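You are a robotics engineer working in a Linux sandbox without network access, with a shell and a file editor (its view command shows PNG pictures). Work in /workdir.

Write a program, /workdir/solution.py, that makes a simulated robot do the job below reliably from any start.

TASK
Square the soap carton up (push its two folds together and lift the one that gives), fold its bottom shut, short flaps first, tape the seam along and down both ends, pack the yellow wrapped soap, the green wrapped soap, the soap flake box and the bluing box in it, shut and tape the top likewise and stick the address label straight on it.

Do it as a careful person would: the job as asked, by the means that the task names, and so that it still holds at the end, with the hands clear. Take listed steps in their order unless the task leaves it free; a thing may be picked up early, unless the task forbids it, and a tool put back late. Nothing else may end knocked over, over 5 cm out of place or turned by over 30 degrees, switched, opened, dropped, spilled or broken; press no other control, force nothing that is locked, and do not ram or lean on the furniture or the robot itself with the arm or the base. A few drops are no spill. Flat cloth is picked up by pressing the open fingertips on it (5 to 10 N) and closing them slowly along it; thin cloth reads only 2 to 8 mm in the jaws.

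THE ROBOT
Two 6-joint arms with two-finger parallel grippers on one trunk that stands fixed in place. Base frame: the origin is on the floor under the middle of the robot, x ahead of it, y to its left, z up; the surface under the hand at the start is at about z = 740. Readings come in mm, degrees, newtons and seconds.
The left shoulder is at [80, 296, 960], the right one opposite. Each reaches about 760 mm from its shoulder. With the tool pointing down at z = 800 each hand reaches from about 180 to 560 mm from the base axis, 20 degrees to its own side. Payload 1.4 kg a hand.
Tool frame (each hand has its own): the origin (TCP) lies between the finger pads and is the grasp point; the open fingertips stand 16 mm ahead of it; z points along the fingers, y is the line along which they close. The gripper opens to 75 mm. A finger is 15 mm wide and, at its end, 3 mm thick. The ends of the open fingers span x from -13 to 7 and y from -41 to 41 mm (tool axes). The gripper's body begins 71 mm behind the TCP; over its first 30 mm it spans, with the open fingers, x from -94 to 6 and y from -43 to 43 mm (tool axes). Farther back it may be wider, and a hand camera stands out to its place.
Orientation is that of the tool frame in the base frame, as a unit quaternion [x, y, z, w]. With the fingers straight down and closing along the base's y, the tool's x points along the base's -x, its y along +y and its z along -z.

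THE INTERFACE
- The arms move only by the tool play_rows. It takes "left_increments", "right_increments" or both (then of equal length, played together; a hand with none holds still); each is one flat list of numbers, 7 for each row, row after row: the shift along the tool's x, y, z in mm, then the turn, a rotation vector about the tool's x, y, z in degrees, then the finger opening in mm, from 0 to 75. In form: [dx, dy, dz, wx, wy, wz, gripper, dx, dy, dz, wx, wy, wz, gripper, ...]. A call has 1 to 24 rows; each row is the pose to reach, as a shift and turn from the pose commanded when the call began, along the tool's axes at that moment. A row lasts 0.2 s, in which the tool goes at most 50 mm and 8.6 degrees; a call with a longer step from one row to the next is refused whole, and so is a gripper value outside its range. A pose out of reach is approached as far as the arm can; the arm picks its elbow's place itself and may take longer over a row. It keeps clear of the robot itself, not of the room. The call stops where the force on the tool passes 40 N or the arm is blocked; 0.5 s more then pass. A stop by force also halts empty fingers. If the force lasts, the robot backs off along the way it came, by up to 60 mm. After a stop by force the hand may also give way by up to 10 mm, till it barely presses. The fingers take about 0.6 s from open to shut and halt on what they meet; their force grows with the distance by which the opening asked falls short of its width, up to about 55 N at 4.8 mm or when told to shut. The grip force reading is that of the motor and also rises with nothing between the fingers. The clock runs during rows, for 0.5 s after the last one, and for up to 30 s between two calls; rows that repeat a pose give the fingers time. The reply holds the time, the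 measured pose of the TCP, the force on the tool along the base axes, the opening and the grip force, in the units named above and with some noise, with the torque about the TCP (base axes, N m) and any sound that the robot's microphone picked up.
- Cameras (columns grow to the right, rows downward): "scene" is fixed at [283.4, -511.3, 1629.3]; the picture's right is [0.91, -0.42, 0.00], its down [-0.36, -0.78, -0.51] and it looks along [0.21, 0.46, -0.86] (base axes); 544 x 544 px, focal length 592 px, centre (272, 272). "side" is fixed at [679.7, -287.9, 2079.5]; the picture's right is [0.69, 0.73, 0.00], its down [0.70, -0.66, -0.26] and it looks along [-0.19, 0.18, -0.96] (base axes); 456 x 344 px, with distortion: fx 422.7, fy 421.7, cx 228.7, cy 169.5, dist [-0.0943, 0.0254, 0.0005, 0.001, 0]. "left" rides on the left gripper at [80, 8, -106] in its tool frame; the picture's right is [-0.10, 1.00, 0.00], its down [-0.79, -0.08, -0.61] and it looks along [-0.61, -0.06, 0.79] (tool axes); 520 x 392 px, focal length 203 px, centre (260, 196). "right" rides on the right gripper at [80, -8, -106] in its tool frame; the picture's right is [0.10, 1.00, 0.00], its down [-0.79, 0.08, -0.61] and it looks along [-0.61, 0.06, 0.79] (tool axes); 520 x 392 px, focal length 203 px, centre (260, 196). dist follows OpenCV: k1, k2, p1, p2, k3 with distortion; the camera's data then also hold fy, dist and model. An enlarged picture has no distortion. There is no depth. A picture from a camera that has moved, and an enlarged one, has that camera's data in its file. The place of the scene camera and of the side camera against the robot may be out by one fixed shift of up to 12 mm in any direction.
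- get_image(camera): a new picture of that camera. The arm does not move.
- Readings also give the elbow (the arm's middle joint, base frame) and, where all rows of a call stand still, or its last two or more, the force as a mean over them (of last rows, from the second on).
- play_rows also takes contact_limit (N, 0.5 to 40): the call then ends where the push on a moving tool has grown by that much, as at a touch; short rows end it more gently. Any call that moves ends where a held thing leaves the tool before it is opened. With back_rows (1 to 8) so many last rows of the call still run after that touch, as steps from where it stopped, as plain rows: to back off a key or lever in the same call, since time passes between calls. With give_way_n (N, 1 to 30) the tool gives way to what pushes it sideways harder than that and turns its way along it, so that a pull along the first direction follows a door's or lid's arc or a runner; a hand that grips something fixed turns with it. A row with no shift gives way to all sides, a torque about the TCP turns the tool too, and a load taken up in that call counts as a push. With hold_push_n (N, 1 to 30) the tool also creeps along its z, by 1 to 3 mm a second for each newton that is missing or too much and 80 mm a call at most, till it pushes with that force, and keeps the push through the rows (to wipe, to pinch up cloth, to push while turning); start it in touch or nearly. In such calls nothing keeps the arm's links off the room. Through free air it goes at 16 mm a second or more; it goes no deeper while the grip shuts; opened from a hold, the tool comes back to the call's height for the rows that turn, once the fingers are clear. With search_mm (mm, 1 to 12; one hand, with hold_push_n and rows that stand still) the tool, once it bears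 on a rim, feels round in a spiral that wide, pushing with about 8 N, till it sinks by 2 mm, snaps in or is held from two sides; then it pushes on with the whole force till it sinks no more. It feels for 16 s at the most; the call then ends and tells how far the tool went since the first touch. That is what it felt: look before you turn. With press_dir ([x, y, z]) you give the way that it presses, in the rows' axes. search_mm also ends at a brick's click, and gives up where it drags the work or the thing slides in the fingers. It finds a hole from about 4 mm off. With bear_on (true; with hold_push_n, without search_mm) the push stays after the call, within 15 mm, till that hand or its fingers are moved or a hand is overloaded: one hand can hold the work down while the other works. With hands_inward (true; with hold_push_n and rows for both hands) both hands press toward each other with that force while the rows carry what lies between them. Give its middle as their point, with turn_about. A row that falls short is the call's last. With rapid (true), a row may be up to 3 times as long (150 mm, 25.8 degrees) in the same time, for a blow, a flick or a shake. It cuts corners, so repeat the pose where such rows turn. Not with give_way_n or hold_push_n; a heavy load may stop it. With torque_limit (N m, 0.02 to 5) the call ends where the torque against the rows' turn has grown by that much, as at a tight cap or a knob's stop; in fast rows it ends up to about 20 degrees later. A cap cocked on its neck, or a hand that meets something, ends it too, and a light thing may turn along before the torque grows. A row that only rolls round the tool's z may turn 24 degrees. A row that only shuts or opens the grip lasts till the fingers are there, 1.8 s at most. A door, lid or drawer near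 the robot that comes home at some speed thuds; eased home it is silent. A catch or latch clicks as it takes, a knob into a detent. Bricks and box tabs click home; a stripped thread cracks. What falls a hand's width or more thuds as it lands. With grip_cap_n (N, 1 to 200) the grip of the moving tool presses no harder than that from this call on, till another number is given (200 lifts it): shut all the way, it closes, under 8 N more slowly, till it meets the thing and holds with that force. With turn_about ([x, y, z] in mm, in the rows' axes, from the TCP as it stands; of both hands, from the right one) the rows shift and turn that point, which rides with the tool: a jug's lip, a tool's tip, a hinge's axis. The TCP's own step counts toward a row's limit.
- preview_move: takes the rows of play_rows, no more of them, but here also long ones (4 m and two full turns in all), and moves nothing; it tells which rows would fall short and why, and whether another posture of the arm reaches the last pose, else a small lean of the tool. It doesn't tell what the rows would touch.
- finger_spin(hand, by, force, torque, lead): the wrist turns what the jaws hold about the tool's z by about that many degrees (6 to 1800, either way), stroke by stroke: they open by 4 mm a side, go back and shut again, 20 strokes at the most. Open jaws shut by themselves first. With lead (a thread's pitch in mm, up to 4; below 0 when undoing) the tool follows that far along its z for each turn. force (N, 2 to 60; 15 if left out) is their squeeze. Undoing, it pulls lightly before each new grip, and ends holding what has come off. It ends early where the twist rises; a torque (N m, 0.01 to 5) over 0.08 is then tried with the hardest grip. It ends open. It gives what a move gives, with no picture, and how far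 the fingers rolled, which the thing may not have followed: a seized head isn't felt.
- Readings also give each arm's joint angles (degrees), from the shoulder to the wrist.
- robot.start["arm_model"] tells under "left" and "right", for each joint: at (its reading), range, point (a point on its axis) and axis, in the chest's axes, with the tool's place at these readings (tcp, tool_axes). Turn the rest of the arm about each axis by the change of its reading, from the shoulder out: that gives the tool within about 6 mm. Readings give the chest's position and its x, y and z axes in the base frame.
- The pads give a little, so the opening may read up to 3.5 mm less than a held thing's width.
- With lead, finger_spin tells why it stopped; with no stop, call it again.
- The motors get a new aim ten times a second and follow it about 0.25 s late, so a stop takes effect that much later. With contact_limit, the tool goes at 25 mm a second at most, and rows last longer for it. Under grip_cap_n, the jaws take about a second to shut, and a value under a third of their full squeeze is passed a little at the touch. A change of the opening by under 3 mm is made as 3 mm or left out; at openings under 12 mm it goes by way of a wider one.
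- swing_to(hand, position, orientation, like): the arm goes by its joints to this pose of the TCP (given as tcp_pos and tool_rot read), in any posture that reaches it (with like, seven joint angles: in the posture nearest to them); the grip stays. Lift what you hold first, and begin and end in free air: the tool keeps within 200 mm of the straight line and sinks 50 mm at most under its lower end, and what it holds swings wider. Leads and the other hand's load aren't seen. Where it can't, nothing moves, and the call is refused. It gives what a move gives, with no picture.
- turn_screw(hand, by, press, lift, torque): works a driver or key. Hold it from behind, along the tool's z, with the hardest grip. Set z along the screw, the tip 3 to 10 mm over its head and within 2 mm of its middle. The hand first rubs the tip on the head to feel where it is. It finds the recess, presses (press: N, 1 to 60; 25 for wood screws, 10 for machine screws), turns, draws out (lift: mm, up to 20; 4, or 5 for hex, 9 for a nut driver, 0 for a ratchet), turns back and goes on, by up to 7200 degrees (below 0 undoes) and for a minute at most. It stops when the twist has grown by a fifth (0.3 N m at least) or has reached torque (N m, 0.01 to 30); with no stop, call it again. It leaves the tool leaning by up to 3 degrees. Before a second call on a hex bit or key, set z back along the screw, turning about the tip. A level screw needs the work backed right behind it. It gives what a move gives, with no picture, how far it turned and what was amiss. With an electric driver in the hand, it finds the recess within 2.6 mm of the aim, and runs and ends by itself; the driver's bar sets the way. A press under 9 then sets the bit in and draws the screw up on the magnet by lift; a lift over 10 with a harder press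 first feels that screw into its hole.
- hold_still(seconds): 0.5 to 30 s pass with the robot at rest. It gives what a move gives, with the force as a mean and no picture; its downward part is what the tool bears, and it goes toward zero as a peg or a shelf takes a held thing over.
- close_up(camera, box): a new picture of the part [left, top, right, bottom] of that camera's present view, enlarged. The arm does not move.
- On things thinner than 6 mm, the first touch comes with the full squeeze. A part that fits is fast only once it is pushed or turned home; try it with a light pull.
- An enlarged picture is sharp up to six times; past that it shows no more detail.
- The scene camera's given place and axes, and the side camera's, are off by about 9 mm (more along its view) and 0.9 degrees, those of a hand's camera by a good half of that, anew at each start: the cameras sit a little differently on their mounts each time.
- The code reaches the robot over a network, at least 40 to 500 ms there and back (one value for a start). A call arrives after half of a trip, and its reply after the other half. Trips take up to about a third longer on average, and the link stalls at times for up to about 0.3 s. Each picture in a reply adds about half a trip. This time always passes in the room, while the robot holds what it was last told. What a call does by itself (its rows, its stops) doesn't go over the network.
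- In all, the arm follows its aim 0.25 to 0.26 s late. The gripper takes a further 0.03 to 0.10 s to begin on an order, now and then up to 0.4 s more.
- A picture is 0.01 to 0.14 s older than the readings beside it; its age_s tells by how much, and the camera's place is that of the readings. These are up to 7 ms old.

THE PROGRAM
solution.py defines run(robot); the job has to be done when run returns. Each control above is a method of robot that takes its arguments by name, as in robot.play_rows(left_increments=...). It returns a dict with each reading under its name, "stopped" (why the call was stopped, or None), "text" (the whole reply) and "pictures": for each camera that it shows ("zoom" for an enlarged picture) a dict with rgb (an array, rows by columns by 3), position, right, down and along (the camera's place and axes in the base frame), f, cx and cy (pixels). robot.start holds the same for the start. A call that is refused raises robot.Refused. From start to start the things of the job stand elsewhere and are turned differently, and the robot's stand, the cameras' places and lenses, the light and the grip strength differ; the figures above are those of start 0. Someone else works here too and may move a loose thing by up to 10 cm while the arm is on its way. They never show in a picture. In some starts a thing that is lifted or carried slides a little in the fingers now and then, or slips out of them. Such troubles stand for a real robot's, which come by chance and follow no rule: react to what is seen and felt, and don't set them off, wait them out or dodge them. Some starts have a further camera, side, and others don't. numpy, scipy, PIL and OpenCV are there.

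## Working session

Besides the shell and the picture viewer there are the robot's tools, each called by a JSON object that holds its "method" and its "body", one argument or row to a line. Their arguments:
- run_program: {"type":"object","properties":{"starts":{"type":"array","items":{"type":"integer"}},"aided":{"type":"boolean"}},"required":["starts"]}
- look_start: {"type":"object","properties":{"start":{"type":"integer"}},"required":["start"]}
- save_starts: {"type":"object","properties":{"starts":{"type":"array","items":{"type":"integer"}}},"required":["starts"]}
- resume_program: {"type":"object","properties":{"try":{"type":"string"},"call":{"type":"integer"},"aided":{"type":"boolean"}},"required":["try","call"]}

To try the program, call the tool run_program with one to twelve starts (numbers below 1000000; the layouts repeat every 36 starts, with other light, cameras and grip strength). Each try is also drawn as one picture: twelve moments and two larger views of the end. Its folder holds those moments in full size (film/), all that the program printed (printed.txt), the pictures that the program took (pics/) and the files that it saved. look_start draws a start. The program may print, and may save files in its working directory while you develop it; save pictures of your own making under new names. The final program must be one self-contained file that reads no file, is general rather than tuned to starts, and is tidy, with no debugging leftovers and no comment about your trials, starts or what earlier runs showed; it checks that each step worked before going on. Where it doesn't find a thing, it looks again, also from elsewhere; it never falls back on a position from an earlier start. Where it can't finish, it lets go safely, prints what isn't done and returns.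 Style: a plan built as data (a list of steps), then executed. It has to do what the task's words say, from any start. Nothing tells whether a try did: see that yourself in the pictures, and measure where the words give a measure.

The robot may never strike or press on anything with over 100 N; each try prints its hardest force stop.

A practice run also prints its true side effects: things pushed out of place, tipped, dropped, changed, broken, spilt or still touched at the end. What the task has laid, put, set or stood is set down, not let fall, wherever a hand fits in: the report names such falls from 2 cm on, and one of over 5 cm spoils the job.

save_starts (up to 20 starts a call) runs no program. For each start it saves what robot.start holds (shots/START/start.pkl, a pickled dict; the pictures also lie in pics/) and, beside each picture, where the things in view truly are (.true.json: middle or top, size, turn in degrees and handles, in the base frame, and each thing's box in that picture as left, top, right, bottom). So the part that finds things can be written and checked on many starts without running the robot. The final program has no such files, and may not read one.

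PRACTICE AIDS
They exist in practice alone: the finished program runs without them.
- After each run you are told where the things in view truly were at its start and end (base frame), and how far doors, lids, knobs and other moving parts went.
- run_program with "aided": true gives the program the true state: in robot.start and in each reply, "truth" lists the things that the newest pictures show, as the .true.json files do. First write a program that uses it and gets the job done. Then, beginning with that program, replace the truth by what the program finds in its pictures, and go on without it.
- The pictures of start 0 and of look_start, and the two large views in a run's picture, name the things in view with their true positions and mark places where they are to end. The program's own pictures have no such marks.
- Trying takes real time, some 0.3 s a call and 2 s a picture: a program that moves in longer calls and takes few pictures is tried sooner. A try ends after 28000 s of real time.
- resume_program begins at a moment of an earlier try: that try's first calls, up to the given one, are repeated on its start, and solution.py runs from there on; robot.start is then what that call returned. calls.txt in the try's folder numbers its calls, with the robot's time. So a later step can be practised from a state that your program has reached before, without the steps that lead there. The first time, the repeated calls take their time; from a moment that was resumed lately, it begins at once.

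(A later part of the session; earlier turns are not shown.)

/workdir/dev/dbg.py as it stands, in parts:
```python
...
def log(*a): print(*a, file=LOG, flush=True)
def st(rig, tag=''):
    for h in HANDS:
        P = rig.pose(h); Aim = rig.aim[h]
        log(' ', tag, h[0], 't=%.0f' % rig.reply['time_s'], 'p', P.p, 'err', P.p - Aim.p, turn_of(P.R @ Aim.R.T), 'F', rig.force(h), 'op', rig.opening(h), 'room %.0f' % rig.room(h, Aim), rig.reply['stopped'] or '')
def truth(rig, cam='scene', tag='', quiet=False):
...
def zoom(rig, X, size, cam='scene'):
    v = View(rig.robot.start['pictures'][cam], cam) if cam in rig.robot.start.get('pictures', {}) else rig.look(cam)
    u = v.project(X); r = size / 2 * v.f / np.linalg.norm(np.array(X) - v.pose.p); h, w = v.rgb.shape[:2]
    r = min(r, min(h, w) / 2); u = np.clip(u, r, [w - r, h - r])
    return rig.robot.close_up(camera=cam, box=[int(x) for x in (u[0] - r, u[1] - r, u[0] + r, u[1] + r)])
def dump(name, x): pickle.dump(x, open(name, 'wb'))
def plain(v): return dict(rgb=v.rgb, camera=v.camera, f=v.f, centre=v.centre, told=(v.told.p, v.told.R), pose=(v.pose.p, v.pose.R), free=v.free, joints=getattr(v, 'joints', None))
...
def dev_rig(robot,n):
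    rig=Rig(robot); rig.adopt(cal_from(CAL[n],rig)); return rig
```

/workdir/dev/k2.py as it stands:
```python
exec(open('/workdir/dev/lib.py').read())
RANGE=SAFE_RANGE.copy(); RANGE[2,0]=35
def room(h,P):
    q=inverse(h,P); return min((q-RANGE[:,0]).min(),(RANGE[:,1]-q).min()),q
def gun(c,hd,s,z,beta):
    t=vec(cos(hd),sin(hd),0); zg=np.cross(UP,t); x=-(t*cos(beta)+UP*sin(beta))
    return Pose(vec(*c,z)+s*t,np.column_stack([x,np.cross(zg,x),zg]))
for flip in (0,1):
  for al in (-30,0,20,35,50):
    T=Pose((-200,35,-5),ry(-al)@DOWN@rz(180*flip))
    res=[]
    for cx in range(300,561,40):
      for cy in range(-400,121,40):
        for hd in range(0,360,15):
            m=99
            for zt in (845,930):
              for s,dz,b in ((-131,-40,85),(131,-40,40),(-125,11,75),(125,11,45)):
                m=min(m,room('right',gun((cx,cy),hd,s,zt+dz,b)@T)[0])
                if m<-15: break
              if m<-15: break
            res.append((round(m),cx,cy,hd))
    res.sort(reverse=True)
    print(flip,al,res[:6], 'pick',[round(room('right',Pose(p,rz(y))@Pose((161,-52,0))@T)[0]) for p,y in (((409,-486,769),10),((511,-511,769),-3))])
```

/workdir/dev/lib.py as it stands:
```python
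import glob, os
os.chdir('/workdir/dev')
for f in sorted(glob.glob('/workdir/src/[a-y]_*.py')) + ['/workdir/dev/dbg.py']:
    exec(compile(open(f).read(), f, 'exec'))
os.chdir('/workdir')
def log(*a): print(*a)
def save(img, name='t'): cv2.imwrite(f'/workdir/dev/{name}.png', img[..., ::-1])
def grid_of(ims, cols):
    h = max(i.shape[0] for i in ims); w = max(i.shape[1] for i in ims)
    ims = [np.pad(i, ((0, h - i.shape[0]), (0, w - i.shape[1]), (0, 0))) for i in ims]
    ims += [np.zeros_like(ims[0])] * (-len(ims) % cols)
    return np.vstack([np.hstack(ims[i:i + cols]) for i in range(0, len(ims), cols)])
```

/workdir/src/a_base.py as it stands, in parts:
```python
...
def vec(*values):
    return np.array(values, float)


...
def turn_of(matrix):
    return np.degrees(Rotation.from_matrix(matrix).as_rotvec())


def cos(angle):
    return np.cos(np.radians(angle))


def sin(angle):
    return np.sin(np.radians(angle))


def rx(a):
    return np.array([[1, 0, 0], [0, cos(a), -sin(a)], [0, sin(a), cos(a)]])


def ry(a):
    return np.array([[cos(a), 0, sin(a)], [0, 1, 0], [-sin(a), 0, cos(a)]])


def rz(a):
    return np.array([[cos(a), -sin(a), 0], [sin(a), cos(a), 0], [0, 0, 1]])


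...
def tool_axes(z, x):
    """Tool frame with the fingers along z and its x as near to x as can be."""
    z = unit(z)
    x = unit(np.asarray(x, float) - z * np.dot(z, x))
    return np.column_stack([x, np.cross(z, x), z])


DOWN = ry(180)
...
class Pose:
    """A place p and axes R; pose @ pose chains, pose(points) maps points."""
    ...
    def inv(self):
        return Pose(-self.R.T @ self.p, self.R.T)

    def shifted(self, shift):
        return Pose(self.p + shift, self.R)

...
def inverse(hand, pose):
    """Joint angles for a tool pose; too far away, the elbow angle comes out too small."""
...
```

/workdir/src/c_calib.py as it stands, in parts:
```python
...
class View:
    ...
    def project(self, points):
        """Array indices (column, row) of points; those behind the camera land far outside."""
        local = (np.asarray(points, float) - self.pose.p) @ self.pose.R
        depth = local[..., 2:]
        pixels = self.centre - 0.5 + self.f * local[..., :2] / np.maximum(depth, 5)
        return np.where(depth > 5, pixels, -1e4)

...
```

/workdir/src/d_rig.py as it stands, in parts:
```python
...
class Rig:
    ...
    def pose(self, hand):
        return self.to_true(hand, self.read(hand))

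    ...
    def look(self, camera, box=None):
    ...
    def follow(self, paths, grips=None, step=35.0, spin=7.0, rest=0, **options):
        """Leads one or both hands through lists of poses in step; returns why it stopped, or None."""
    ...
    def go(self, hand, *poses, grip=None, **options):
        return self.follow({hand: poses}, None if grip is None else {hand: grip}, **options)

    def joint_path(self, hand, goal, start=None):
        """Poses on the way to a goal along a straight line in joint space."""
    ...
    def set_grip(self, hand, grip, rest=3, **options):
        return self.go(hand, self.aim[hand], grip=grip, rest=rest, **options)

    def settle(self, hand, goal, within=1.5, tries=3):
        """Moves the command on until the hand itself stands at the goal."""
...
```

```bash
cd /workdir && cat > dev/e8.py <<'E'
def run(robot):
    rig=dev_rig(robot,0); V=[]
    G=Pose((409,-486,769),rz(10))@Pose((161,-52,0))
    T=Pose((-196,35,-6),ry(-30)@DOWN)
    P=G@T
    rig.go('right',*rig.joint_path('right',P.shifted((-20,0,110))),grip=50)
    rig.go('right',P.shifted((-10,0,50)),rest=1); rig.settle('right',P.shifted((-10,0,50))); st(rig,'above'); truth(rig,'right')
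    d=rig.aim['right'].p-rig.pose('right').p
    rig.go('right',P.shifted(d),step=15,rest=1); rig.settle('right',P); st(rig,'at'); 
    rig.set_grip('right',0,rest=5); st(rig,'shut'); log(rig.reply['right_gripper_force']); D=truth(rig,'right'); log(D.get('red tape gun'))
    T=G.inv()@rig.pose('right'); log('T',T.p,turn_of(T.R))
    rig.go('right',P.shifted((0,0,120)),step=15,rest=4); st(rig,'up'); log(rig.reply['right_moment']); D=truth(rig,'right'); log(D.get('red tape gun'))
    # show to the left camera
    cam=rig.mounts['left']
    X=vec(430,-60,900)
    C=Pose(X+vec(-60,70,70),tool_axes(-vec(-60,70,70),vec(-1,-1,0)))
    for G2 in [Pose(X,rz(70)),Pose(X,rz(100)),Pose(X,rz(100)@rx(-60))]:
        rig.go('right',*rig.joint_path('right',G2@T),rest=3,step=25,spin=5); st(rig,'show'); log(rig.reply['right_moment'])
        Gt=rig.pose('right')@T.inv(); log(Gt.p,turn_of(Gt.R)); D=truth(rig,'scene'); log(D.get('red tape gun'))
        zoom(rig,Gt.p,170); 
        for L in [Pose((400,90,960),rz(-70)@ry(-10)@DOWN),Pose((400,130,900),rz(-80)@ry(-25)@DOWN)]:
            rig.go('left',*rig.joint_path('left',L),rest=2)
            v=rig.look('left'); u=np.clip(v.project(Gt.p),45,[475,347]); z=rig.look('left',(u[0]-45,u[1]-45,u[0]+45,u[1]+45)); V+=[plain(v),plain(z)]
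    dump('v.pkl',V)
E
./mk dev/e8.py
```

```text
13:56:23
```

{"method": "run_program", "body": {
  "starts": [0],
  "aided": true
}}

```text
start 0: the program ran to its end; ended at 61 s after 40 calls; force stops 0; side effects: parcel gun is still touched; picture: runs/015_start0/film.png
truly, at the start (base frame, mm): soap carton middle [400.0, -65.0, 742.0], turned -90.0 degrees; wrapped soap middle [345.0, 318.0, 759.0], turned -5.0 degrees; soap carton inside top [355.0, -65.0, 828.0], turned -90.0 degrees; wrapped soap middle [252.0, 228.0, 759.0], turned -19.0 degrees; soap flake box middle [425.0, 140.0, 759.0], turned 0.0 degrees; bluing box middle [449.0, 272.0, 756.0], turned -96.0 degrees; address label middle [545.0, 195.0, 815.0], turned -90.0 degrees; soap carton left bottom flap middle [310.0, -30.0, 749.0], turned to 0.0 degrees (shut 90.0, open 0.0); soap carton front bottom flap middle [306.0, -65.0, 742.0], turned to 0.0 degrees (shut 90.0, open 0.0); soap carton left wall middle [400.0, -30.0, 749.0], turned to 2.0 degrees (shut 90.0, open 0.0); soap carton left top flap middle [490.0, -30.0, 749.0], turned to 0.0 degrees (shut 90.0, open 0.0); soap carton back bottom flap middle [306.0, -235.0, 752.0], turned to 0.0 degrees (shut 90.0, open 0.0); soap carton front top flap middle [494.0, -65.0, 742.0], turned to 0.0 degrees (shut 90.0, open 0.0); soap carton back wall middle [400.0, -235.0, 752.0], turned to 178.0 degrees (shut 90.0, open 0.0); soap carton right bottom flap middle [310.0, -270.0, 745.0], turned to -0.0 degrees (shut 90.0, open 0.0); label feeder middle [571.0, 195.0, 777.0], turned -90.0 degrees
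truly, at the end (base frame, mm): soap carton middle [400.0, -65.0, 742.0], turned -90.0 degrees; wrapped soap middle [345.0, 318.0, 759.0], turned -5.0 degrees; soap carton inside top [355.0, -65.0, 828.0], turned -90.0 degrees; wrapped soap middle [252.0, 228.0, 759.0], turned -19.0 degrees; soap flake box middle [425.0, 140.0, 759.0], turned 0.0 degrees; bluing box middle [449.0, 272.0, 756.0], turned -96.0 degrees; address label middle [545.0, 195.0, 815.0], turned -90.0 degrees; red tape gun middle [403.0, -215.0, 829.0], turned 96.0 degrees; soap carton back wall middle [400.0, -235.0, 752.0], turned to 178.0 degrees (shut 90.0, open 0.0); soap carton right wall middle [400.0, -270.0, 745.0], turned to 2.0 degrees (shut 90.0, open 0.0); soap carton back top flap middle [494.0, -235.0, 752.0], turned to 0.0 degrees (shut 90.0, open 0.0); soap carton right bottom flap middle [310.0, -270.0, 745.0], turned to -0.0 degrees (shut 90.0, open 0.0); soap carton back bottom flap middle [306.0, -235.0, 752.0], turned to 0.0 degrees (shut 90.0, open 0.0); soap carton left wall middle [400.0, -30.0, 749.0], turned to 2.0 degrees (shut 90.0, open 0.0); soap carton left bottom flap middle [310.0, -30.0, 749.0], turned to 0.0 degrees (shut 90.0, open 0.0); label feeder middle [571.0, 195.0, 777.0], turned -90.0 degrees
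truly, parts that move: soap carton left bottom flap turns from 90 (shut) to 0 (open) degrees: 0 at the start, 0 to 0 on the way, 0 at the end; soap carton front bottom flap turns from 90 (shut) to 0 (open) degrees: 0 at the start, 0 to 0 on the way, 0 at the end; soap carton left wall turns from 90 (shut) to 0 (open) degrees: 2 at the start, 2 to 2 on the way, 2 at the end; soap carton left top flap turns from 90 (shut) to 0 (open) degrees: 0 at the start, 0 to 0 on the way, 0 at the end; soap carton back bottom flap turns from 90 (shut) to 0 (open) degrees: 0 at the start, 0 to 0 on the way, 0 at the end; soap carton front top flap turns from 90 (shut) to 0 (open) degrees: 0 at the start, 0 to 0 on the way, 0 at the end; soap carton back wall turns from 90 (shut) to 0 (open) degrees: 178 at the start, 178 to 178 on the way, 178 at the end; soap carton right bottom flap turns from 90 (shut) to 0 (open) degrees: -0 at the start, -0 to -0 on the way, -0 at the end
```

```bash
cd /workdir && ./last 6 320 'zoom|left|right' 24 | grep -v '^  .* l t='
```

```text
13:58:27
runs/015_start0
  above r t=10 p [ 367.3 -509.7  813. ] err [-2.6 -3.5  4.4] [-0.8 -0.1 -0.3] F [-0.3  0.8  2.2] op 50.0 room 47 
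TRUTH  [400.0, -65.0, 742.0] -90.0 0 {'bbf': 0.0, 'btf': 0.0, 'back wall': 178.0, 'lbf': 0.0, 'rbf': -0.0, 'rtf': -0.0, 'right wall': 2.0}
  at r t=17 p [ 376.  -506.5  760.8] err [-1.   3.1 -1.2] [ 0.4 -0.2  0.1] F [-1.   2.4 -0.7] op 50.0 room 47 
  shut r t=19 p [ 375.7 -507.5  760.8] err [-1.3  2.1 -1.2] [ 0.2  0.1 -0.1] F [-1.7  1.9 -0.1] op 21.8 room 47 
55.0
TRUTH  [400.0, -65.0, 742.0] -90.0 0 {'bbf': 0.0, 'btf': 0.0, 'back wall': 178.0, 'rbf': -0.0, 'rtf': -0.0, 'right wall': 2.0}
{'name': 'red tape gun', 'centre': [409.0, -481.0, 769.0], 'size': [307.0, 125.0, 58.0], 'yaw': 8.0, 'tilt': 0, 'foot_top_z': [740.0, 798.0], 'handles': [[319.0, -511.0, 769.0]]}
T [-197.5   36.6   -8.2] [  0.4 150.4   0.2]
  up r t=23 p [ 361.9 -501.4  862.4] err [-15.6   7.5 -20.6] [ 1.7  4.7 -0.8] F [-0.1  0.7 -6.4] op 21.8 room 50 
[-0.08, 0.31, -0.01]
TRUTH  [400.0, -65.0, 742.0] -90.0 0 {'bbf': 0.0, 'btf': 0.0, 'back wall': 178.0, 'lbf': 0.0, 'rbf': -0.0, 'rtf': -0.0, 'right wall': 2.0}
{'name': 'red tape gun', 'centre': [396.0, -477.0, 867.0], 'size': [307.0, 125.0, 58.0], 'yaw': 8.0, 'tilt': 5, 'foot_top_z': [824.0, 910.0], 'handles': [[306.0, -507.0, 873.0]]}
  show r t=28 p [ 323.  -244.9  881.9] err [ -5.  -11.9  -9.9] [-3.   2.  -1.1] F [ 3.5 -0.3 -4. ] op 21.8 room 39 
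[-0.34, 0.06, -0.03]
[428.5 -73.8 877.4] [-1.4  3.6 68.8]
TRUTH  [400.0, -65.0, 742.0] -90.0 0 {'bbf': 0.0, 'btf': 0.0, 'back wall': 178.0, 'fbf': 0.0, 'lbf': 0.0, 'rbf': -0.0, 'rtf': -0.0, 'right wall': 2.0}
{'name': 'red tape gun', 'centre': [315.0, -191.0, 888.0], 'size': [307.0, 125.0, 58.0], 'yaw': 67.0, 'tilt': 4, 'foot_top_z': [847.0, 929.0], 'handles': [[294.0, -283.0, 895.0]]}
  show r t=41 p [ 427.1 -269.4  883.7] err [-1.2 -8.5 -8.1] [-3.3  0.  -0.1] F [-4.9  0.9 -4.7] op 21.8 room 15 
[-0.4, -0.1, -0.03]
[429.1 -68.3 880.1] [-2.4  2.9 99.9]
TRUTH  [400.0, -65.0, 742.0] -90.0 0 {'bbf': 0.0, 'btf': 0.0, 'back wall': 178.0, 'left wall': 2.0, 'rbf': -0.0, 'rtf': -0.0, 'right wall': 2.0}
{'name': 'red tape gun', 'centre': [389.0, -221.0, 889.0], 'size': [307.0, 125.0, 58.0], 'yaw': 98.0, 'tilt': 4, 'foot_top_z': [848.0, 929.0], 'handles': [[419.0, -311.0, 896.0]]}
  show r t=53 p [ 441.3 -262.9  837.7] err [-12.   -6.5 -26.5] [-1.9  5.5 -2.1] F [ 3.  -0.8 -6.5] op 21.8 room 16 
[-0.34, -0.06, -0.03]
[428.4 -64.7 868.8] [-40.8 -45.4  90.3]
TRUTH  [400.0, -65.0, 742.0] -90.0 0 {'bbf': 0.0, 'btf': 0.0, 'back wall': 178.0, 'left wall': 2.0, 'rbf': -0.0, 'rtf': -0.0, 'right wall': 2.0}
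{'name': 'red tape gun', 'centre': [403.0, -215.0, 829.0], 'size': [307.0, 125.0, 58.0], 'yaw': 96.0, 'tilt': 55, 'foot_top_z': [760.0, 899.0], 'handles': [[423.0, -306.0, 844.0]]}
```

View /workdir/dev/t.png

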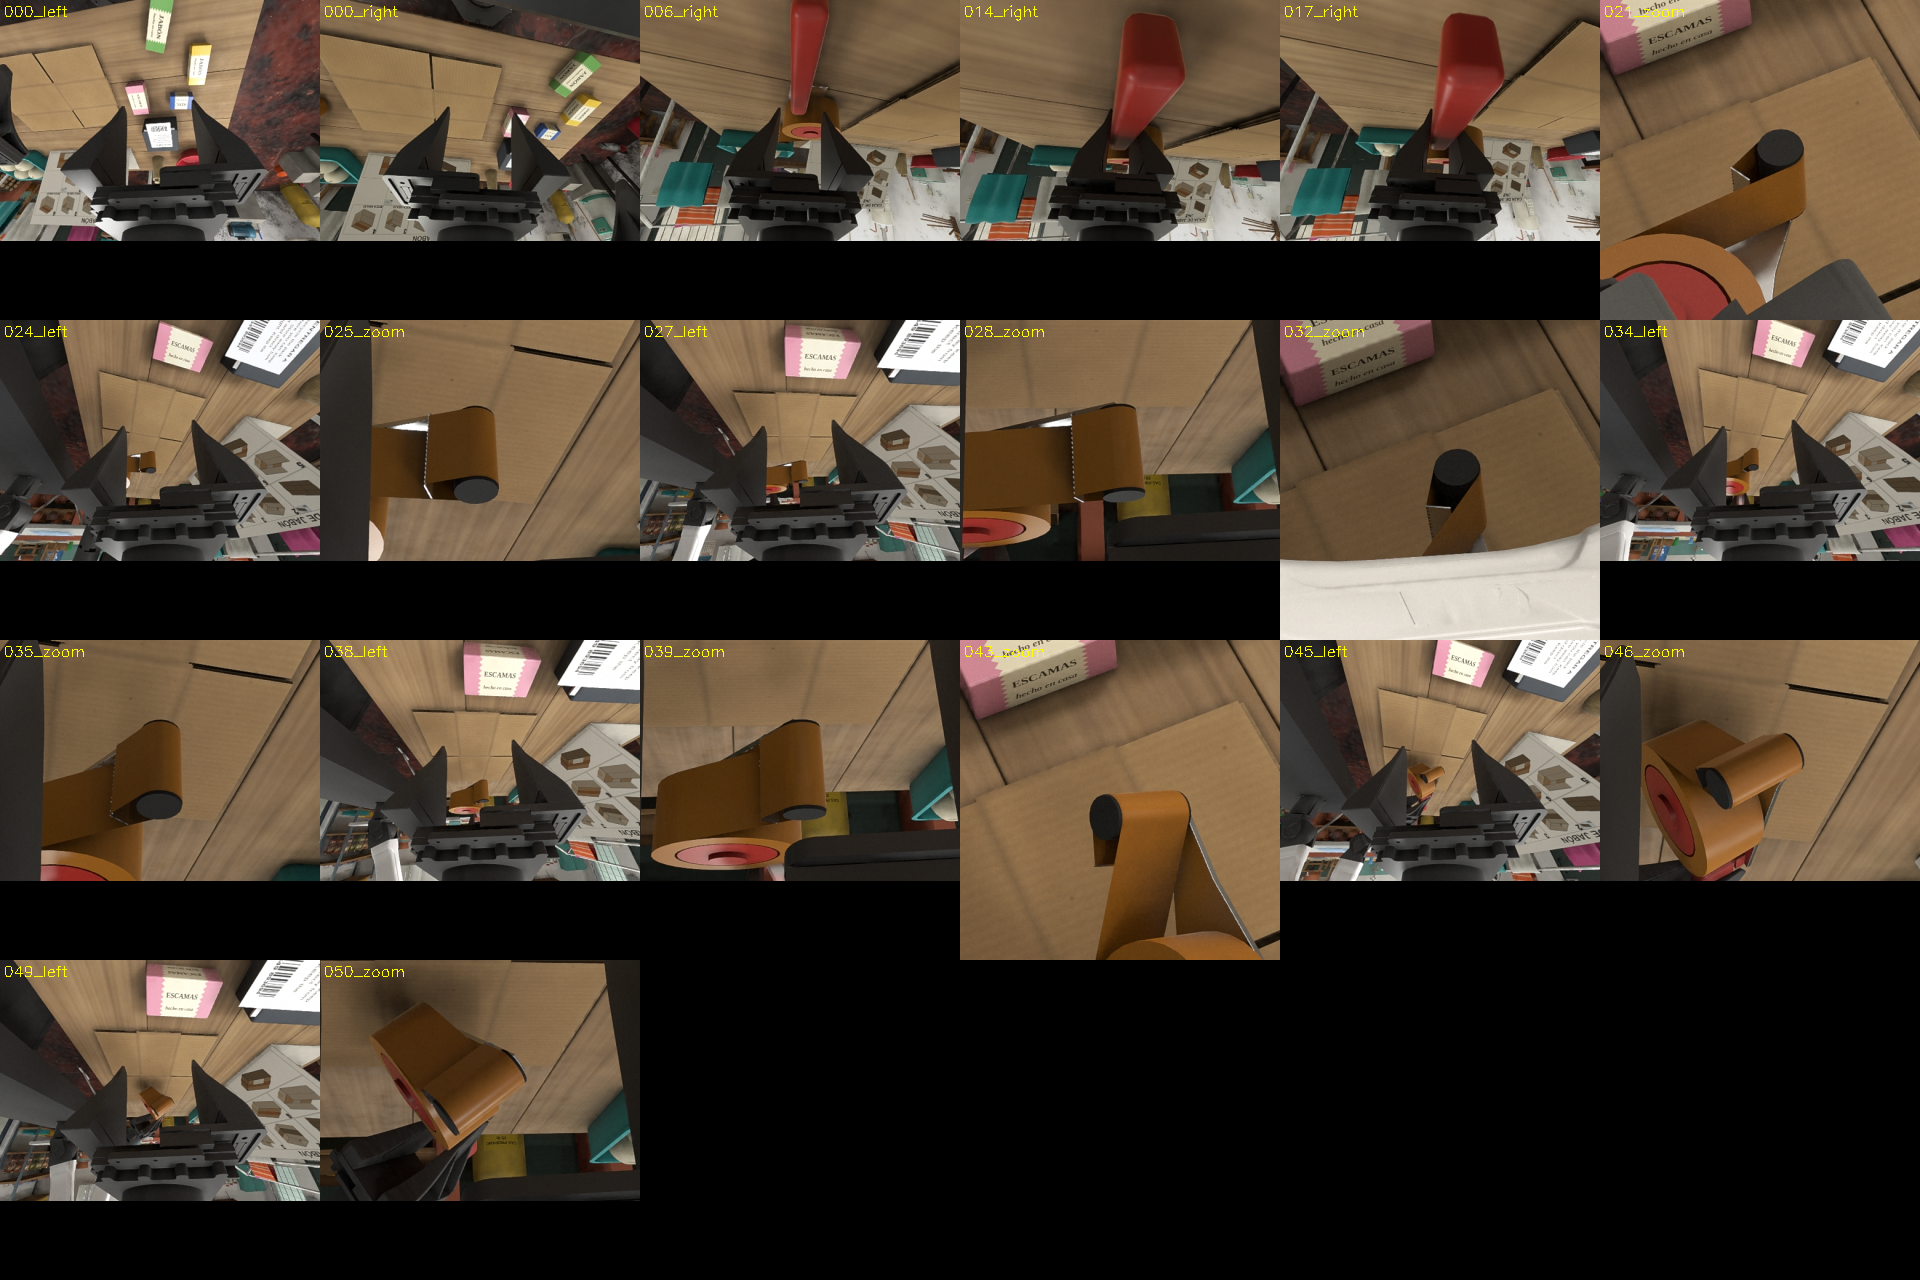

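```bash
cd /workdir
cat > dev/e9.py <<'E'
def run(robot):
    rig=dev_rig(robot,0)
    C=Pose((400,-65,740))
    L=lambda v,z,t=-28,u=0: C@Pose((u,v,z),rx(t)@DOWN)
    rig.follow({'left':[L(140,150),L(140,14)],'right':[L(-310,150,25),L(-310,13,25)]},{'left':0,'right':0})
    rig.follow({'left':[L(127,12)],'right':[L(-290,13,25)]},step=5); st(rig,'in'); truth(rig)
    rig.follow({'left':[L(112,12)],'right':[L(-275,13,25)]},step=5); st(rig,'in'); truth(rig,'right')
    def arc(th,r=173):
        k=min(1,th/40)
        return L(-120-r*cos(th)+17*(1-k)-3*k,3+r*sin(th)+4*(1-k)-8*k,25-25*min(1,th/70))
    a=2
    for b in (4,8,14,25,45,70,95):
        rig.go('right',*[arc(t) for t in np.linspace(a,b,6)[1:]],step=8); a=b
        st(rig,f'th{b}'); truth(rig,'side')
    rig.go('right',*[arc(t) for t in np.linspace(a,30,12)[1:]],step=8);truth(rig,'side')
    rig.go('right',L(-340,120,0));D=truth(rig,'side'); c=D['soap carton']; C=Pose((*c['centre'][:2],740),rz(c['yaw']+90))
    # stage 2
    H=lambda u,z: C@Pose((u,-40,z),ry(-48)@DOWN@rz(90))
    log(inverse('left',H(-125,10)))
    rig.go('left',L(150,160)); rig.go('left',*rig.joint_path('left',H(-190,100))); rig.go('left',H(-180,30),H(-130,25),step=15); st(rig,'hold')
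    rig.go('left',H(-130,-8),step=8,rest=2); st(rig,'hold'); truth(rig,'side')
    def arc2(th):
        return C@Pose((0,-120,3),rx(-th))@Pose((0,-150,-15),rx(45+th*.55)@DOWN) 
    def arc2(th):
        p=(C@Pose((0,-120,3),rx(-th)))((0,-152,-8))
        return Pose(p,C.R@rx(55-55*min(1,th/120))@DOWN)
    rig.go('right',arc2(10).shifted((0,-30,10)),arc2(15),step=15)
    for top in (110,130,150):
        rig.go('right',*[arc2(t) for t in np.arange(20,top+1,5)],step=12); st(rig,f'top{top}'); truth(rig,'side')
        rig.go('right',*[arc2(t) for t in np.arange(top,19,-5)],step=12); truth(rig,'side','rest')
    rig.reply=robot.hold_still(seconds=10);truth(rig)
E
./mk dev/e9.py
```

```text
14:01:51
```

{"method": "run_program", "body": {
  "starts": [0],
  "aided": true
}}

```text
start 0: the program ran to its end; ended at 119 s after 49 calls; force stops 0; side effects: none; picture: runs/016_start0/film.png
truly, at the start (base frame, mm): soap carton middle [400.0, -65.0, 742.0], turned -90.0 degrees; wrapped soap middle [345.0, 318.0, 759.0], turned -5.0 degrees; soap carton inside top [355.0, -65.0, 828.0], turned -90.0 degrees; wrapped soap middle [252.0, 228.0, 759.0], turned -19.0 degrees; soap flake box middle [425.0, 140.0, 759.0], turned 0.0 degrees; bluing box middle [449.0, 272.0, 756.0], turned -96.0 degrees; address label middle [545.0, 195.0, 815.0], turned -90.0 degrees; soap carton left bottom flap middle [310.0, -30.0, 749.0], turned to 0.0 degrees (shut 90.0, open 0.0); soap carton front bottom flap middle [306.0, -65.0, 742.0], turned to 0.0 degrees (shut 90.0, open 0.0); soap carton left wall middle [400.0, -30.0, 749.0], turned to 2.0 degrees (shut 90.0, open 0.0); soap carton left top flap middle [490.0, -30.0, 749.0], turned to 0.0 degrees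 (shut 90.0, open 0.0); soap carton back bottom flap middle [306.0, -235.0, 752.0], turned to 0.0 degrees (shut 90.0, open 0.0); soap carton front top flap middle [494.0, -65.0, 742.0], turned to 0.0 degrees (shut 90.0, open 0.0); soap carton back wall middle [400.0, -235.0, 752.0], turned to 178.0 degrees (shut 90.0, open 0.0); soap carton right bottom flap middle [310.0, -270.0, 745.0], turned to -0.0 degrees (shut 90.0, open 0.0); label feeder middle [571.0, 195.0, 777.0], turned -90.0 degrees
truly, at the end (base frame, mm): soap carton middle [405.0, 22.0, 742.0], turned -92.0 degrees; wrapped soap middle [345.0, 318.0, 759.0], turned -5.0 degrees; soap carton inside top [360.0, 23.0, 829.0], turned -92.0 degrees; wrapped soap middle [252.0, 228.0, 759.0], turned -19.0 degrees; soap flake box middle [428.0, 170.0, 759.0], turned -2.0 degrees; bluing box middle [449.0, 272.0, 756.0], turned -96.0 degrees; address label middle [545.0, 195.0, 815.0], turned -90.0 degrees; soap carton back wall middle [399.0, -126.0, 830.0], turned to 150.4 degrees (shut 90.0, open 0.0); soap carton back bottom flap middle [305.0, -122.0, 830.0], turned to 0.0 degrees (shut 90.0, open 0.0); soap carton right wall middle [397.0, -173.0, 784.0], turned to 29.6 degrees (shut 90.0, open 0.0); soap carton back top flap middle [493.0, -130.0, 830.0], turned to 0.0 degrees (shut 90.0, open 0.0); soap carton right bottom flap middle [307.0, -169.0, 784.0], turned to -0.0 degrees (shut 90.0, open 0.0); soap carton right top flap middle [487.0, -177.0, 784.0], turned to -0.0 degrees (shut 90.0, open 0.0); soap carton front bottom flap middle [311.0, 25.0, 742.0], turned to 0.5 degrees (shut 90.0, open 0.0); soap carton left wall middle [407.0, 69.0, 787.0], turned to 29.6 degrees (shut 90.0, open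 0.0); soap carton left bottom flap middle [317.0, 72.0, 787.0], turned to 0.2 degrees (shut 90.0, open 0.0)
truly, parts that move: soap carton left bottom flap turns from 90 (shut) to 0 (open) degrees: 0 at the start, 0 to 0.2 on the way, 0.2 at the end; soap carton front bottom flap turns from 90 (shut) to 0 (open) degrees: 0 at the start, 0 to 0.5 on the way, 0.5 at the end; soap carton left wall turns from 90 (shut) to 0 (open) degrees: 2 at the start, 2 to 92.9 on the way, 29.6 at the end; soap carton left top flap turns from 90 (shut) to 0 (open) degrees: 0 at the start, 0 to 1.8 on the way, 1.3 at the end; soap carton back bottom flap turns from 90 (shut) to 0 (open) degrees: 0 at the start, 0 to 0 on the way, 0 at the end; soap carton front top flap turns from 90 (shut) to 0 (open) degrees: 0 at the start, 0 to 0.1 on the way, 0.1 at the end; soap carton back wall turns from 90 (shut) to 0 (open) degrees: 178 at the start, 87.1 to 178 on the way, 150.4 at the end; soap carton right bottom flap turns from 90 (shut) to 0 (open) degrees: -0 at the start, -0 to -0 on the way, -0 at the end
```

```bash
cd /workdir && N=90 ./last 5 380 'side' 20 
```

```text
14:05:25
runs/016_start0
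  in l t=6 p [399.5  66.1 755.9] err [-0.5  4.1  3.9] [ 0.5 -0.2 -0.2] F [-2.9  2.7  1.9] op 0.0 room 61 
  in r t=6 p [ 402.4 -368.9  756.4] err [  2.4 -13.9   3.4] [-1.5 -0.8 -0.4] F [ 3.4 -6.5  1.3] op 0.0 room 37 
TRUTH  [400.0, -65.0, 742.0] -90.0 0 {'bbf': 0.0, 'btf': 0.0, 'back wall': 178.0, 'fbf': 0.0, 'ftf': 0.0, 'lbf': 0.0, 'ltf': 0.0, 'left wall': 2.0}
  in l t=8 p [400.   59.6 755.9] err [-0.  12.6  3.9] [0.9 0.4 0.5] F [-3.2  6.8  3.4] op 0.0 room 61 
  in r t=8 p [ 403.1 -361.9  756.5] err [  3.1 -21.9   3.5] [-3.1 -1.  -0.3] F [ 1.4 -8.2  3.9] op 0.0 room 39 
TRUTH  [400.0, -67.0, 742.0] -90.0 0 {'bbf': 0.0, 'back wall': 178.0, 'fbf': 0.0, 'lbf': 0.0, 'ltf': 0.0, 'left wall': 2.0, 'rbf': -0.0, 'right wall': 2.0}
  th4 l t=10 p [400.   59.4 755.9] err [-0.  12.4  3.9] [1.1 0.3 0.5] F [-3.1  6.9  4.4] op 0.0 room 61 
  th4 r t=10 p [ 402.8 -361.7  756.8] err [  2.8 -19.1  -1.1] [-2.7 -0.7  0.1] F [ 0.4 -6.6  2. ] op 0.0 room 38 
TRUTH  [400.0, -67.0, 742.0] -90.0 0 {'bbf': 0.0, 'back wall': 178.0, 'fbf': 0.0, 'lbf': 0.0, 'ltf': 0.0, 'left wall': 2.0, 'rbf': -0.0, 'right wall': 2.0}
  th8 l t=13 p [400.   59.4 756. ] err [-0.  12.4  4. ] [1.1 0.3 0.5] F [-3.1  5.9  4.6] op 0.0 room 61 
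  th8 r t=13 p [ 403.  -361.1  759.4] err [  3.  -17.8  -9.3] [-3.  -0.8  0.5] F [ 1.7 -5.2 -2.8] op 0.0 room 37 
TRUTH  [400.0, -67.0, 742.0] -90.0 0 {'bbf': 0.0, 'back wall': 178.0, 'fbf': 0.0, 'lbf': 0.0, 'ltf': 0.0, 'left wall': 2.0, 'rbf': -0.0, 'right wall': 2.0}
  th14 l t=15 p [400.   59.4 756. ] err [-0.  12.4  4. ] [1.1 0.3 0.5] F [-2.3  6.2  4.4] op 0.0 room 61 
  th14 r t=15 p [ 403.8 -360.1  777.4] err [  3.8 -17.3  -7.3] [-2.8 -1.1  0.5] F [ 1.6 -4.7 -2.7] op 0.0 room 36 
TRUTH  [401.0, -67.0, 748.0] -90.0 3 {'bbf': 0.0, 'back wall': 178.0, 'fbf': 0.0, 'lbf': 0.0, 'ltf': 0.0, 'left wall': 2.0, 'rbf': -0.0, 'right wall': 2.0}
  th25 l t=18 p [400.   59.4 756. ] err [-0.  12.4  4. ] [1.2 0.3 0.5] F [-2.7  6.2  3.2] op 0.0 room 61 
  th25 r t=18 p [ 403.9 -356.3  804.9] err [  3.9 -19.1  -7.7] [-3.1 -0.9  0.5] F [ 2.6 -5.6 -1.9] op 0.0 room 33 
TRUTH  [401.0, -66.0, 755.0] -90.0 7 {'bbf': 0.0, 'back wall': 178.0, 'fbf': 0.0, 'lbf': 0.0, 'ltf': 0.0, 'left wall': 2.0, 'rbf': -0.0, 'right wall': 2.0}
  th45 l t=21 p [400.   59.5 756. ] err [-0.  12.5  4. ] [1.2 0.3 0.5] F [-3.6  6.4  5.1] op 0.0 room 61 
  th45 r t=21 p [ 402.  -345.1  851.4] err [  2.  -34.8  -5.9] [-6.7 -0.7  0.6] F [ 2.2 -9.  -0.4] op 0.0 room 27 
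TRUTH  [400.0, -64.0, 769.0] -90.0 13 {'bbf': 0.0, 'back wall': 178.0, 'fbf': 0.0, 'lbf': 0.0, 'ltf': 0.0, 'left wall': 2.0, 'rbf': -0.0, 'right wall': 2.0}
  th70 l t=24 p [400.1  59.7 756. ] err [ 0.1 12.7  4. ] [1.3 0.3 0.5] F [-2.7  5.   6. ] op 0.0 room 61 
  th70 r t=24 p [ 398.8 -321.9  909.5] err [ -1.2 -74.7  11.9] [-15.6   0.1   0.8] F [ -3.7 -16.4   3.5] op 0.0 room 19 
TRUTH  [399.0, -59.0, 786.0] -90.0 22 {'bbf': 0.0, 'back wall': 178.0, 'fbf': 0.0, 'ftf': 0.0, 'lbf': 0.0, 'ltf': 0.0, 'left wall': 2.0, 'rbf': -0.0, 'right wall': 2.0}
  th95 l t=28 p [400.   59.5 756. ] err [-0.  12.5  4. ] [1.4 0.4 0.5] F [-2.1  6.3  4.4] op 0.0 room 61 
  th95 r t=28 p [ 393.8 -189.4  913. ] err [ -6.2 -16.5   5.7] [-2.4  0.6  0. ] F [-4.6 -5.6  0.8] op 0.0 room 15 
TRUTH  [398.0, -71.0, 743.0] -91.0 0 {'bbf': 0.0, 'back wall': 87.1, 'fbf': 0.5, 'lbf': 0.0, 'ltf': 1.8, 'left wall': 92.9, 'rbf': -0.0, 'rtf': -0.0, 'right wall': 92.9}
TRUTH  [400.0, -70.0, 742.0] -90.0 0 {'bbf': 0.0, 'back wall': 146.5, 'fbf': 0.5, 'lbf': 0.0, 'ltf': 1.4, 'left wall': 33.5, 'rbf': -0.0, 'rtf': -0.0, 'right wall': 33.5}
TRUTH  [400.0, -70.0, 742.0] -90.0 0 {'fbf': 0.5, 'ftf': 0.1, 'lbf': 0.0, 'ltf': 1.4, 'left wall': 30.2, 'rbf': -0.0, 'rtf': -0.0, 'right wall': 30.2}
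[ 78.6  60.4  81.7  25.5 136.8 -16.7]
STOP left hand out of reach, approached as far as the arm can ["left hand out of reach, approached as far as the arm can: row 23 (row 23: the arm would meet the robot's body; short by 8.0 mm and 3.0 degrees)"]
STOP left hand out of reach, approached as far as the arm can ["left hand out of reach, approached as far as the arm can: row 1 (row 1: the arm would meet the robot's body; short by 15.0 mm and 3.0 degrees)"]
  hold l t=47 p [239.4 -91.8 835.3] err [0. 0. 0.] [0. 0. 0.] F [0.3 2.6 0.3] op 0.0 room 36 
  hold r t=47 p [ 398.1 -402.6  853.1] err [-1.9  2.4 -6.9] [ 0.7  0.8 -0.5] F [-0.1 -0.3 -1.2] op 0.0 room 26 
STOP left hand out of reach, approached as far as the arm can ["left hand out of reach, approached as far as the arm can: row 1 (row 1: the arm would meet the robot's body; short by 8.0 mm and 1.0 degrees)"]
  hold l t=48 p [239.3 -91.9 835.3] err [0. 0. 0.] [0. 0. 0.] F [ 0.7  3.5 -0.2] op 0.0 room 36 
  hold r t=48 p [ 398.1 -402.7  853.2] err [-1.9  2.3 -6.8] [ 0.7  0.6 -0.5] F [ 1.4  0.6 -1.1] op 0.0 room 26 
TRUTH  [399.0, -71.0, 742.0] -90.0 0 {'bbf': 0.0, 'back wall': 151.9, 'fbf': 0.5, 'lbf': 0.2, 'left wall': 28.1, 'rbf': -0.0, 'rtf': -0.0, 'right wall': 28.1}
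  top110 l t=62 p [239.1 -92.3 835.2] err [-0.3 -0.4 -0.1] [ 0.  -0.  -0.1] F [0.9 3.1 0.8] op 0.0 room 36 
  top110 r t=62 p [ 395.7 -174.9  910.1] err [ -4.3 -29.4  21.5] [-4.9 -1.  -0.1] F [-4.9 -8.1  8.4] op 0.0 room 21 
TRUTH  [405.0, 22.0, 742.0] -92.0 0 {'bbf': 0.0, 'btf': 0.0, 'back wall': 117.1, 'fbf': 0.5, 'lbf': 0.2, 'left wall': 62.9, 'rbf': -0.0, 'rtf': -0.0, 'right wall': 62.9}
TRUTH rest [405.0, 22.0, 742.0] -92.0 0 {'bbf': 0.0, 'btf': 0.0, 'back wall': 150.4, 'fbf': 0.5, 'lbf': 0.2, 'rbf': -0.0, 'rtf': -0.0, 'right wall': 29.6}
  top130 l t=83 p [238.9 -92.7 835. ] err [-0.5 -0.8 -0.3] [ 0.2 -0.1 -0.2] F [ 0.   1.7 -0.4] op 0.0 room 36 
  top130 r t=83 p [ 397.5 -101.2  867.4] err [-2.5 -2.8  2.9] [0.3 0.5 0.1] F [-4.6 -2.5  0.4] op 0.0 room 20 
TRUTH  [405.0, 22.0, 742.0] -92.0 0 {'bbf': 0.0, 'btf': 0.0, 'back wall': 150.4, 'fbf': 0.5, 'lbf': 0.2, 'left wall': 29.6, 'rbf': -0.0, 'rtf': -0.0, 'right wall': 29.6}
TRUTH rest [405.0, 22.0, 742.0] -92.0 0 {'bbf': 0.0, 'btf': 0.0, 'back wall': 150.4, 'fbf': 0.5, 'lbf': 0.2, 'rbf': -0.0, 'rtf': -0.0, 'right wall': 29.6}
STOP right hand out of reach, approached as far as the arm can ['right hand out of reach, approached as far as the arm can: row 23 (row 23: the arm would meet the other arm; short by 5.0 mm and 0.0 degrees)']
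  top150 l t=106 p [238.8 -92.8 835. ] err [-0.6 -0.9 -0.3] [ 0.2 -0.1 -0.2] F [-0.2  1.1  1.1] op 0.0 room 36 
  top150 r t=106 p [398.2 -95.6 863.1] err [0. 0. 0.] [0. 0. 0.] F [-1.4 -1.3  0. ] op 0.0 room 20 
TRUTH  [405.0, 22.0, 742.0] -92.0 0 {'bbf': 0.0, 'btf': 0.0, 'back wall': 150.4, 'fbf': 0.5, 'lbf': 0.2, 'left wall': 29.6, 'rbf': -0.0, 'rtf': -0.0, 'right wall': 29.6}
STOP right hand out of reach, approached as far as the arm can ['right hand out of reach, approached as far as the arm can: row 1 (row 1: the arm would meet the other arm; short by 9.0 mm and 0.0 degrees)']
TRUTH rest [405.0, 22.0, 742.0] -92.0 0 {'bbf': 0.0, 'btf': 0.0, 'back wall': 150.4, 'fbf': 0.5, 'lbf': 0.2, 'left wall': 29.6, 'rbf': -0.0, 'rtf': -0.0, 'right wall': 29.6}
TRUTH  [405.0, 22.0, 742.0] -92.0 0 {'bbf': 0.0, 'btf': 0.0, 'back wall': 150.4, 'fbf': 0.5, 'lbf': 0.2, 'left wall': 29.6, 'rbf': -0.0, 'rtf': -0.0, 'right wall': 29.6}
```

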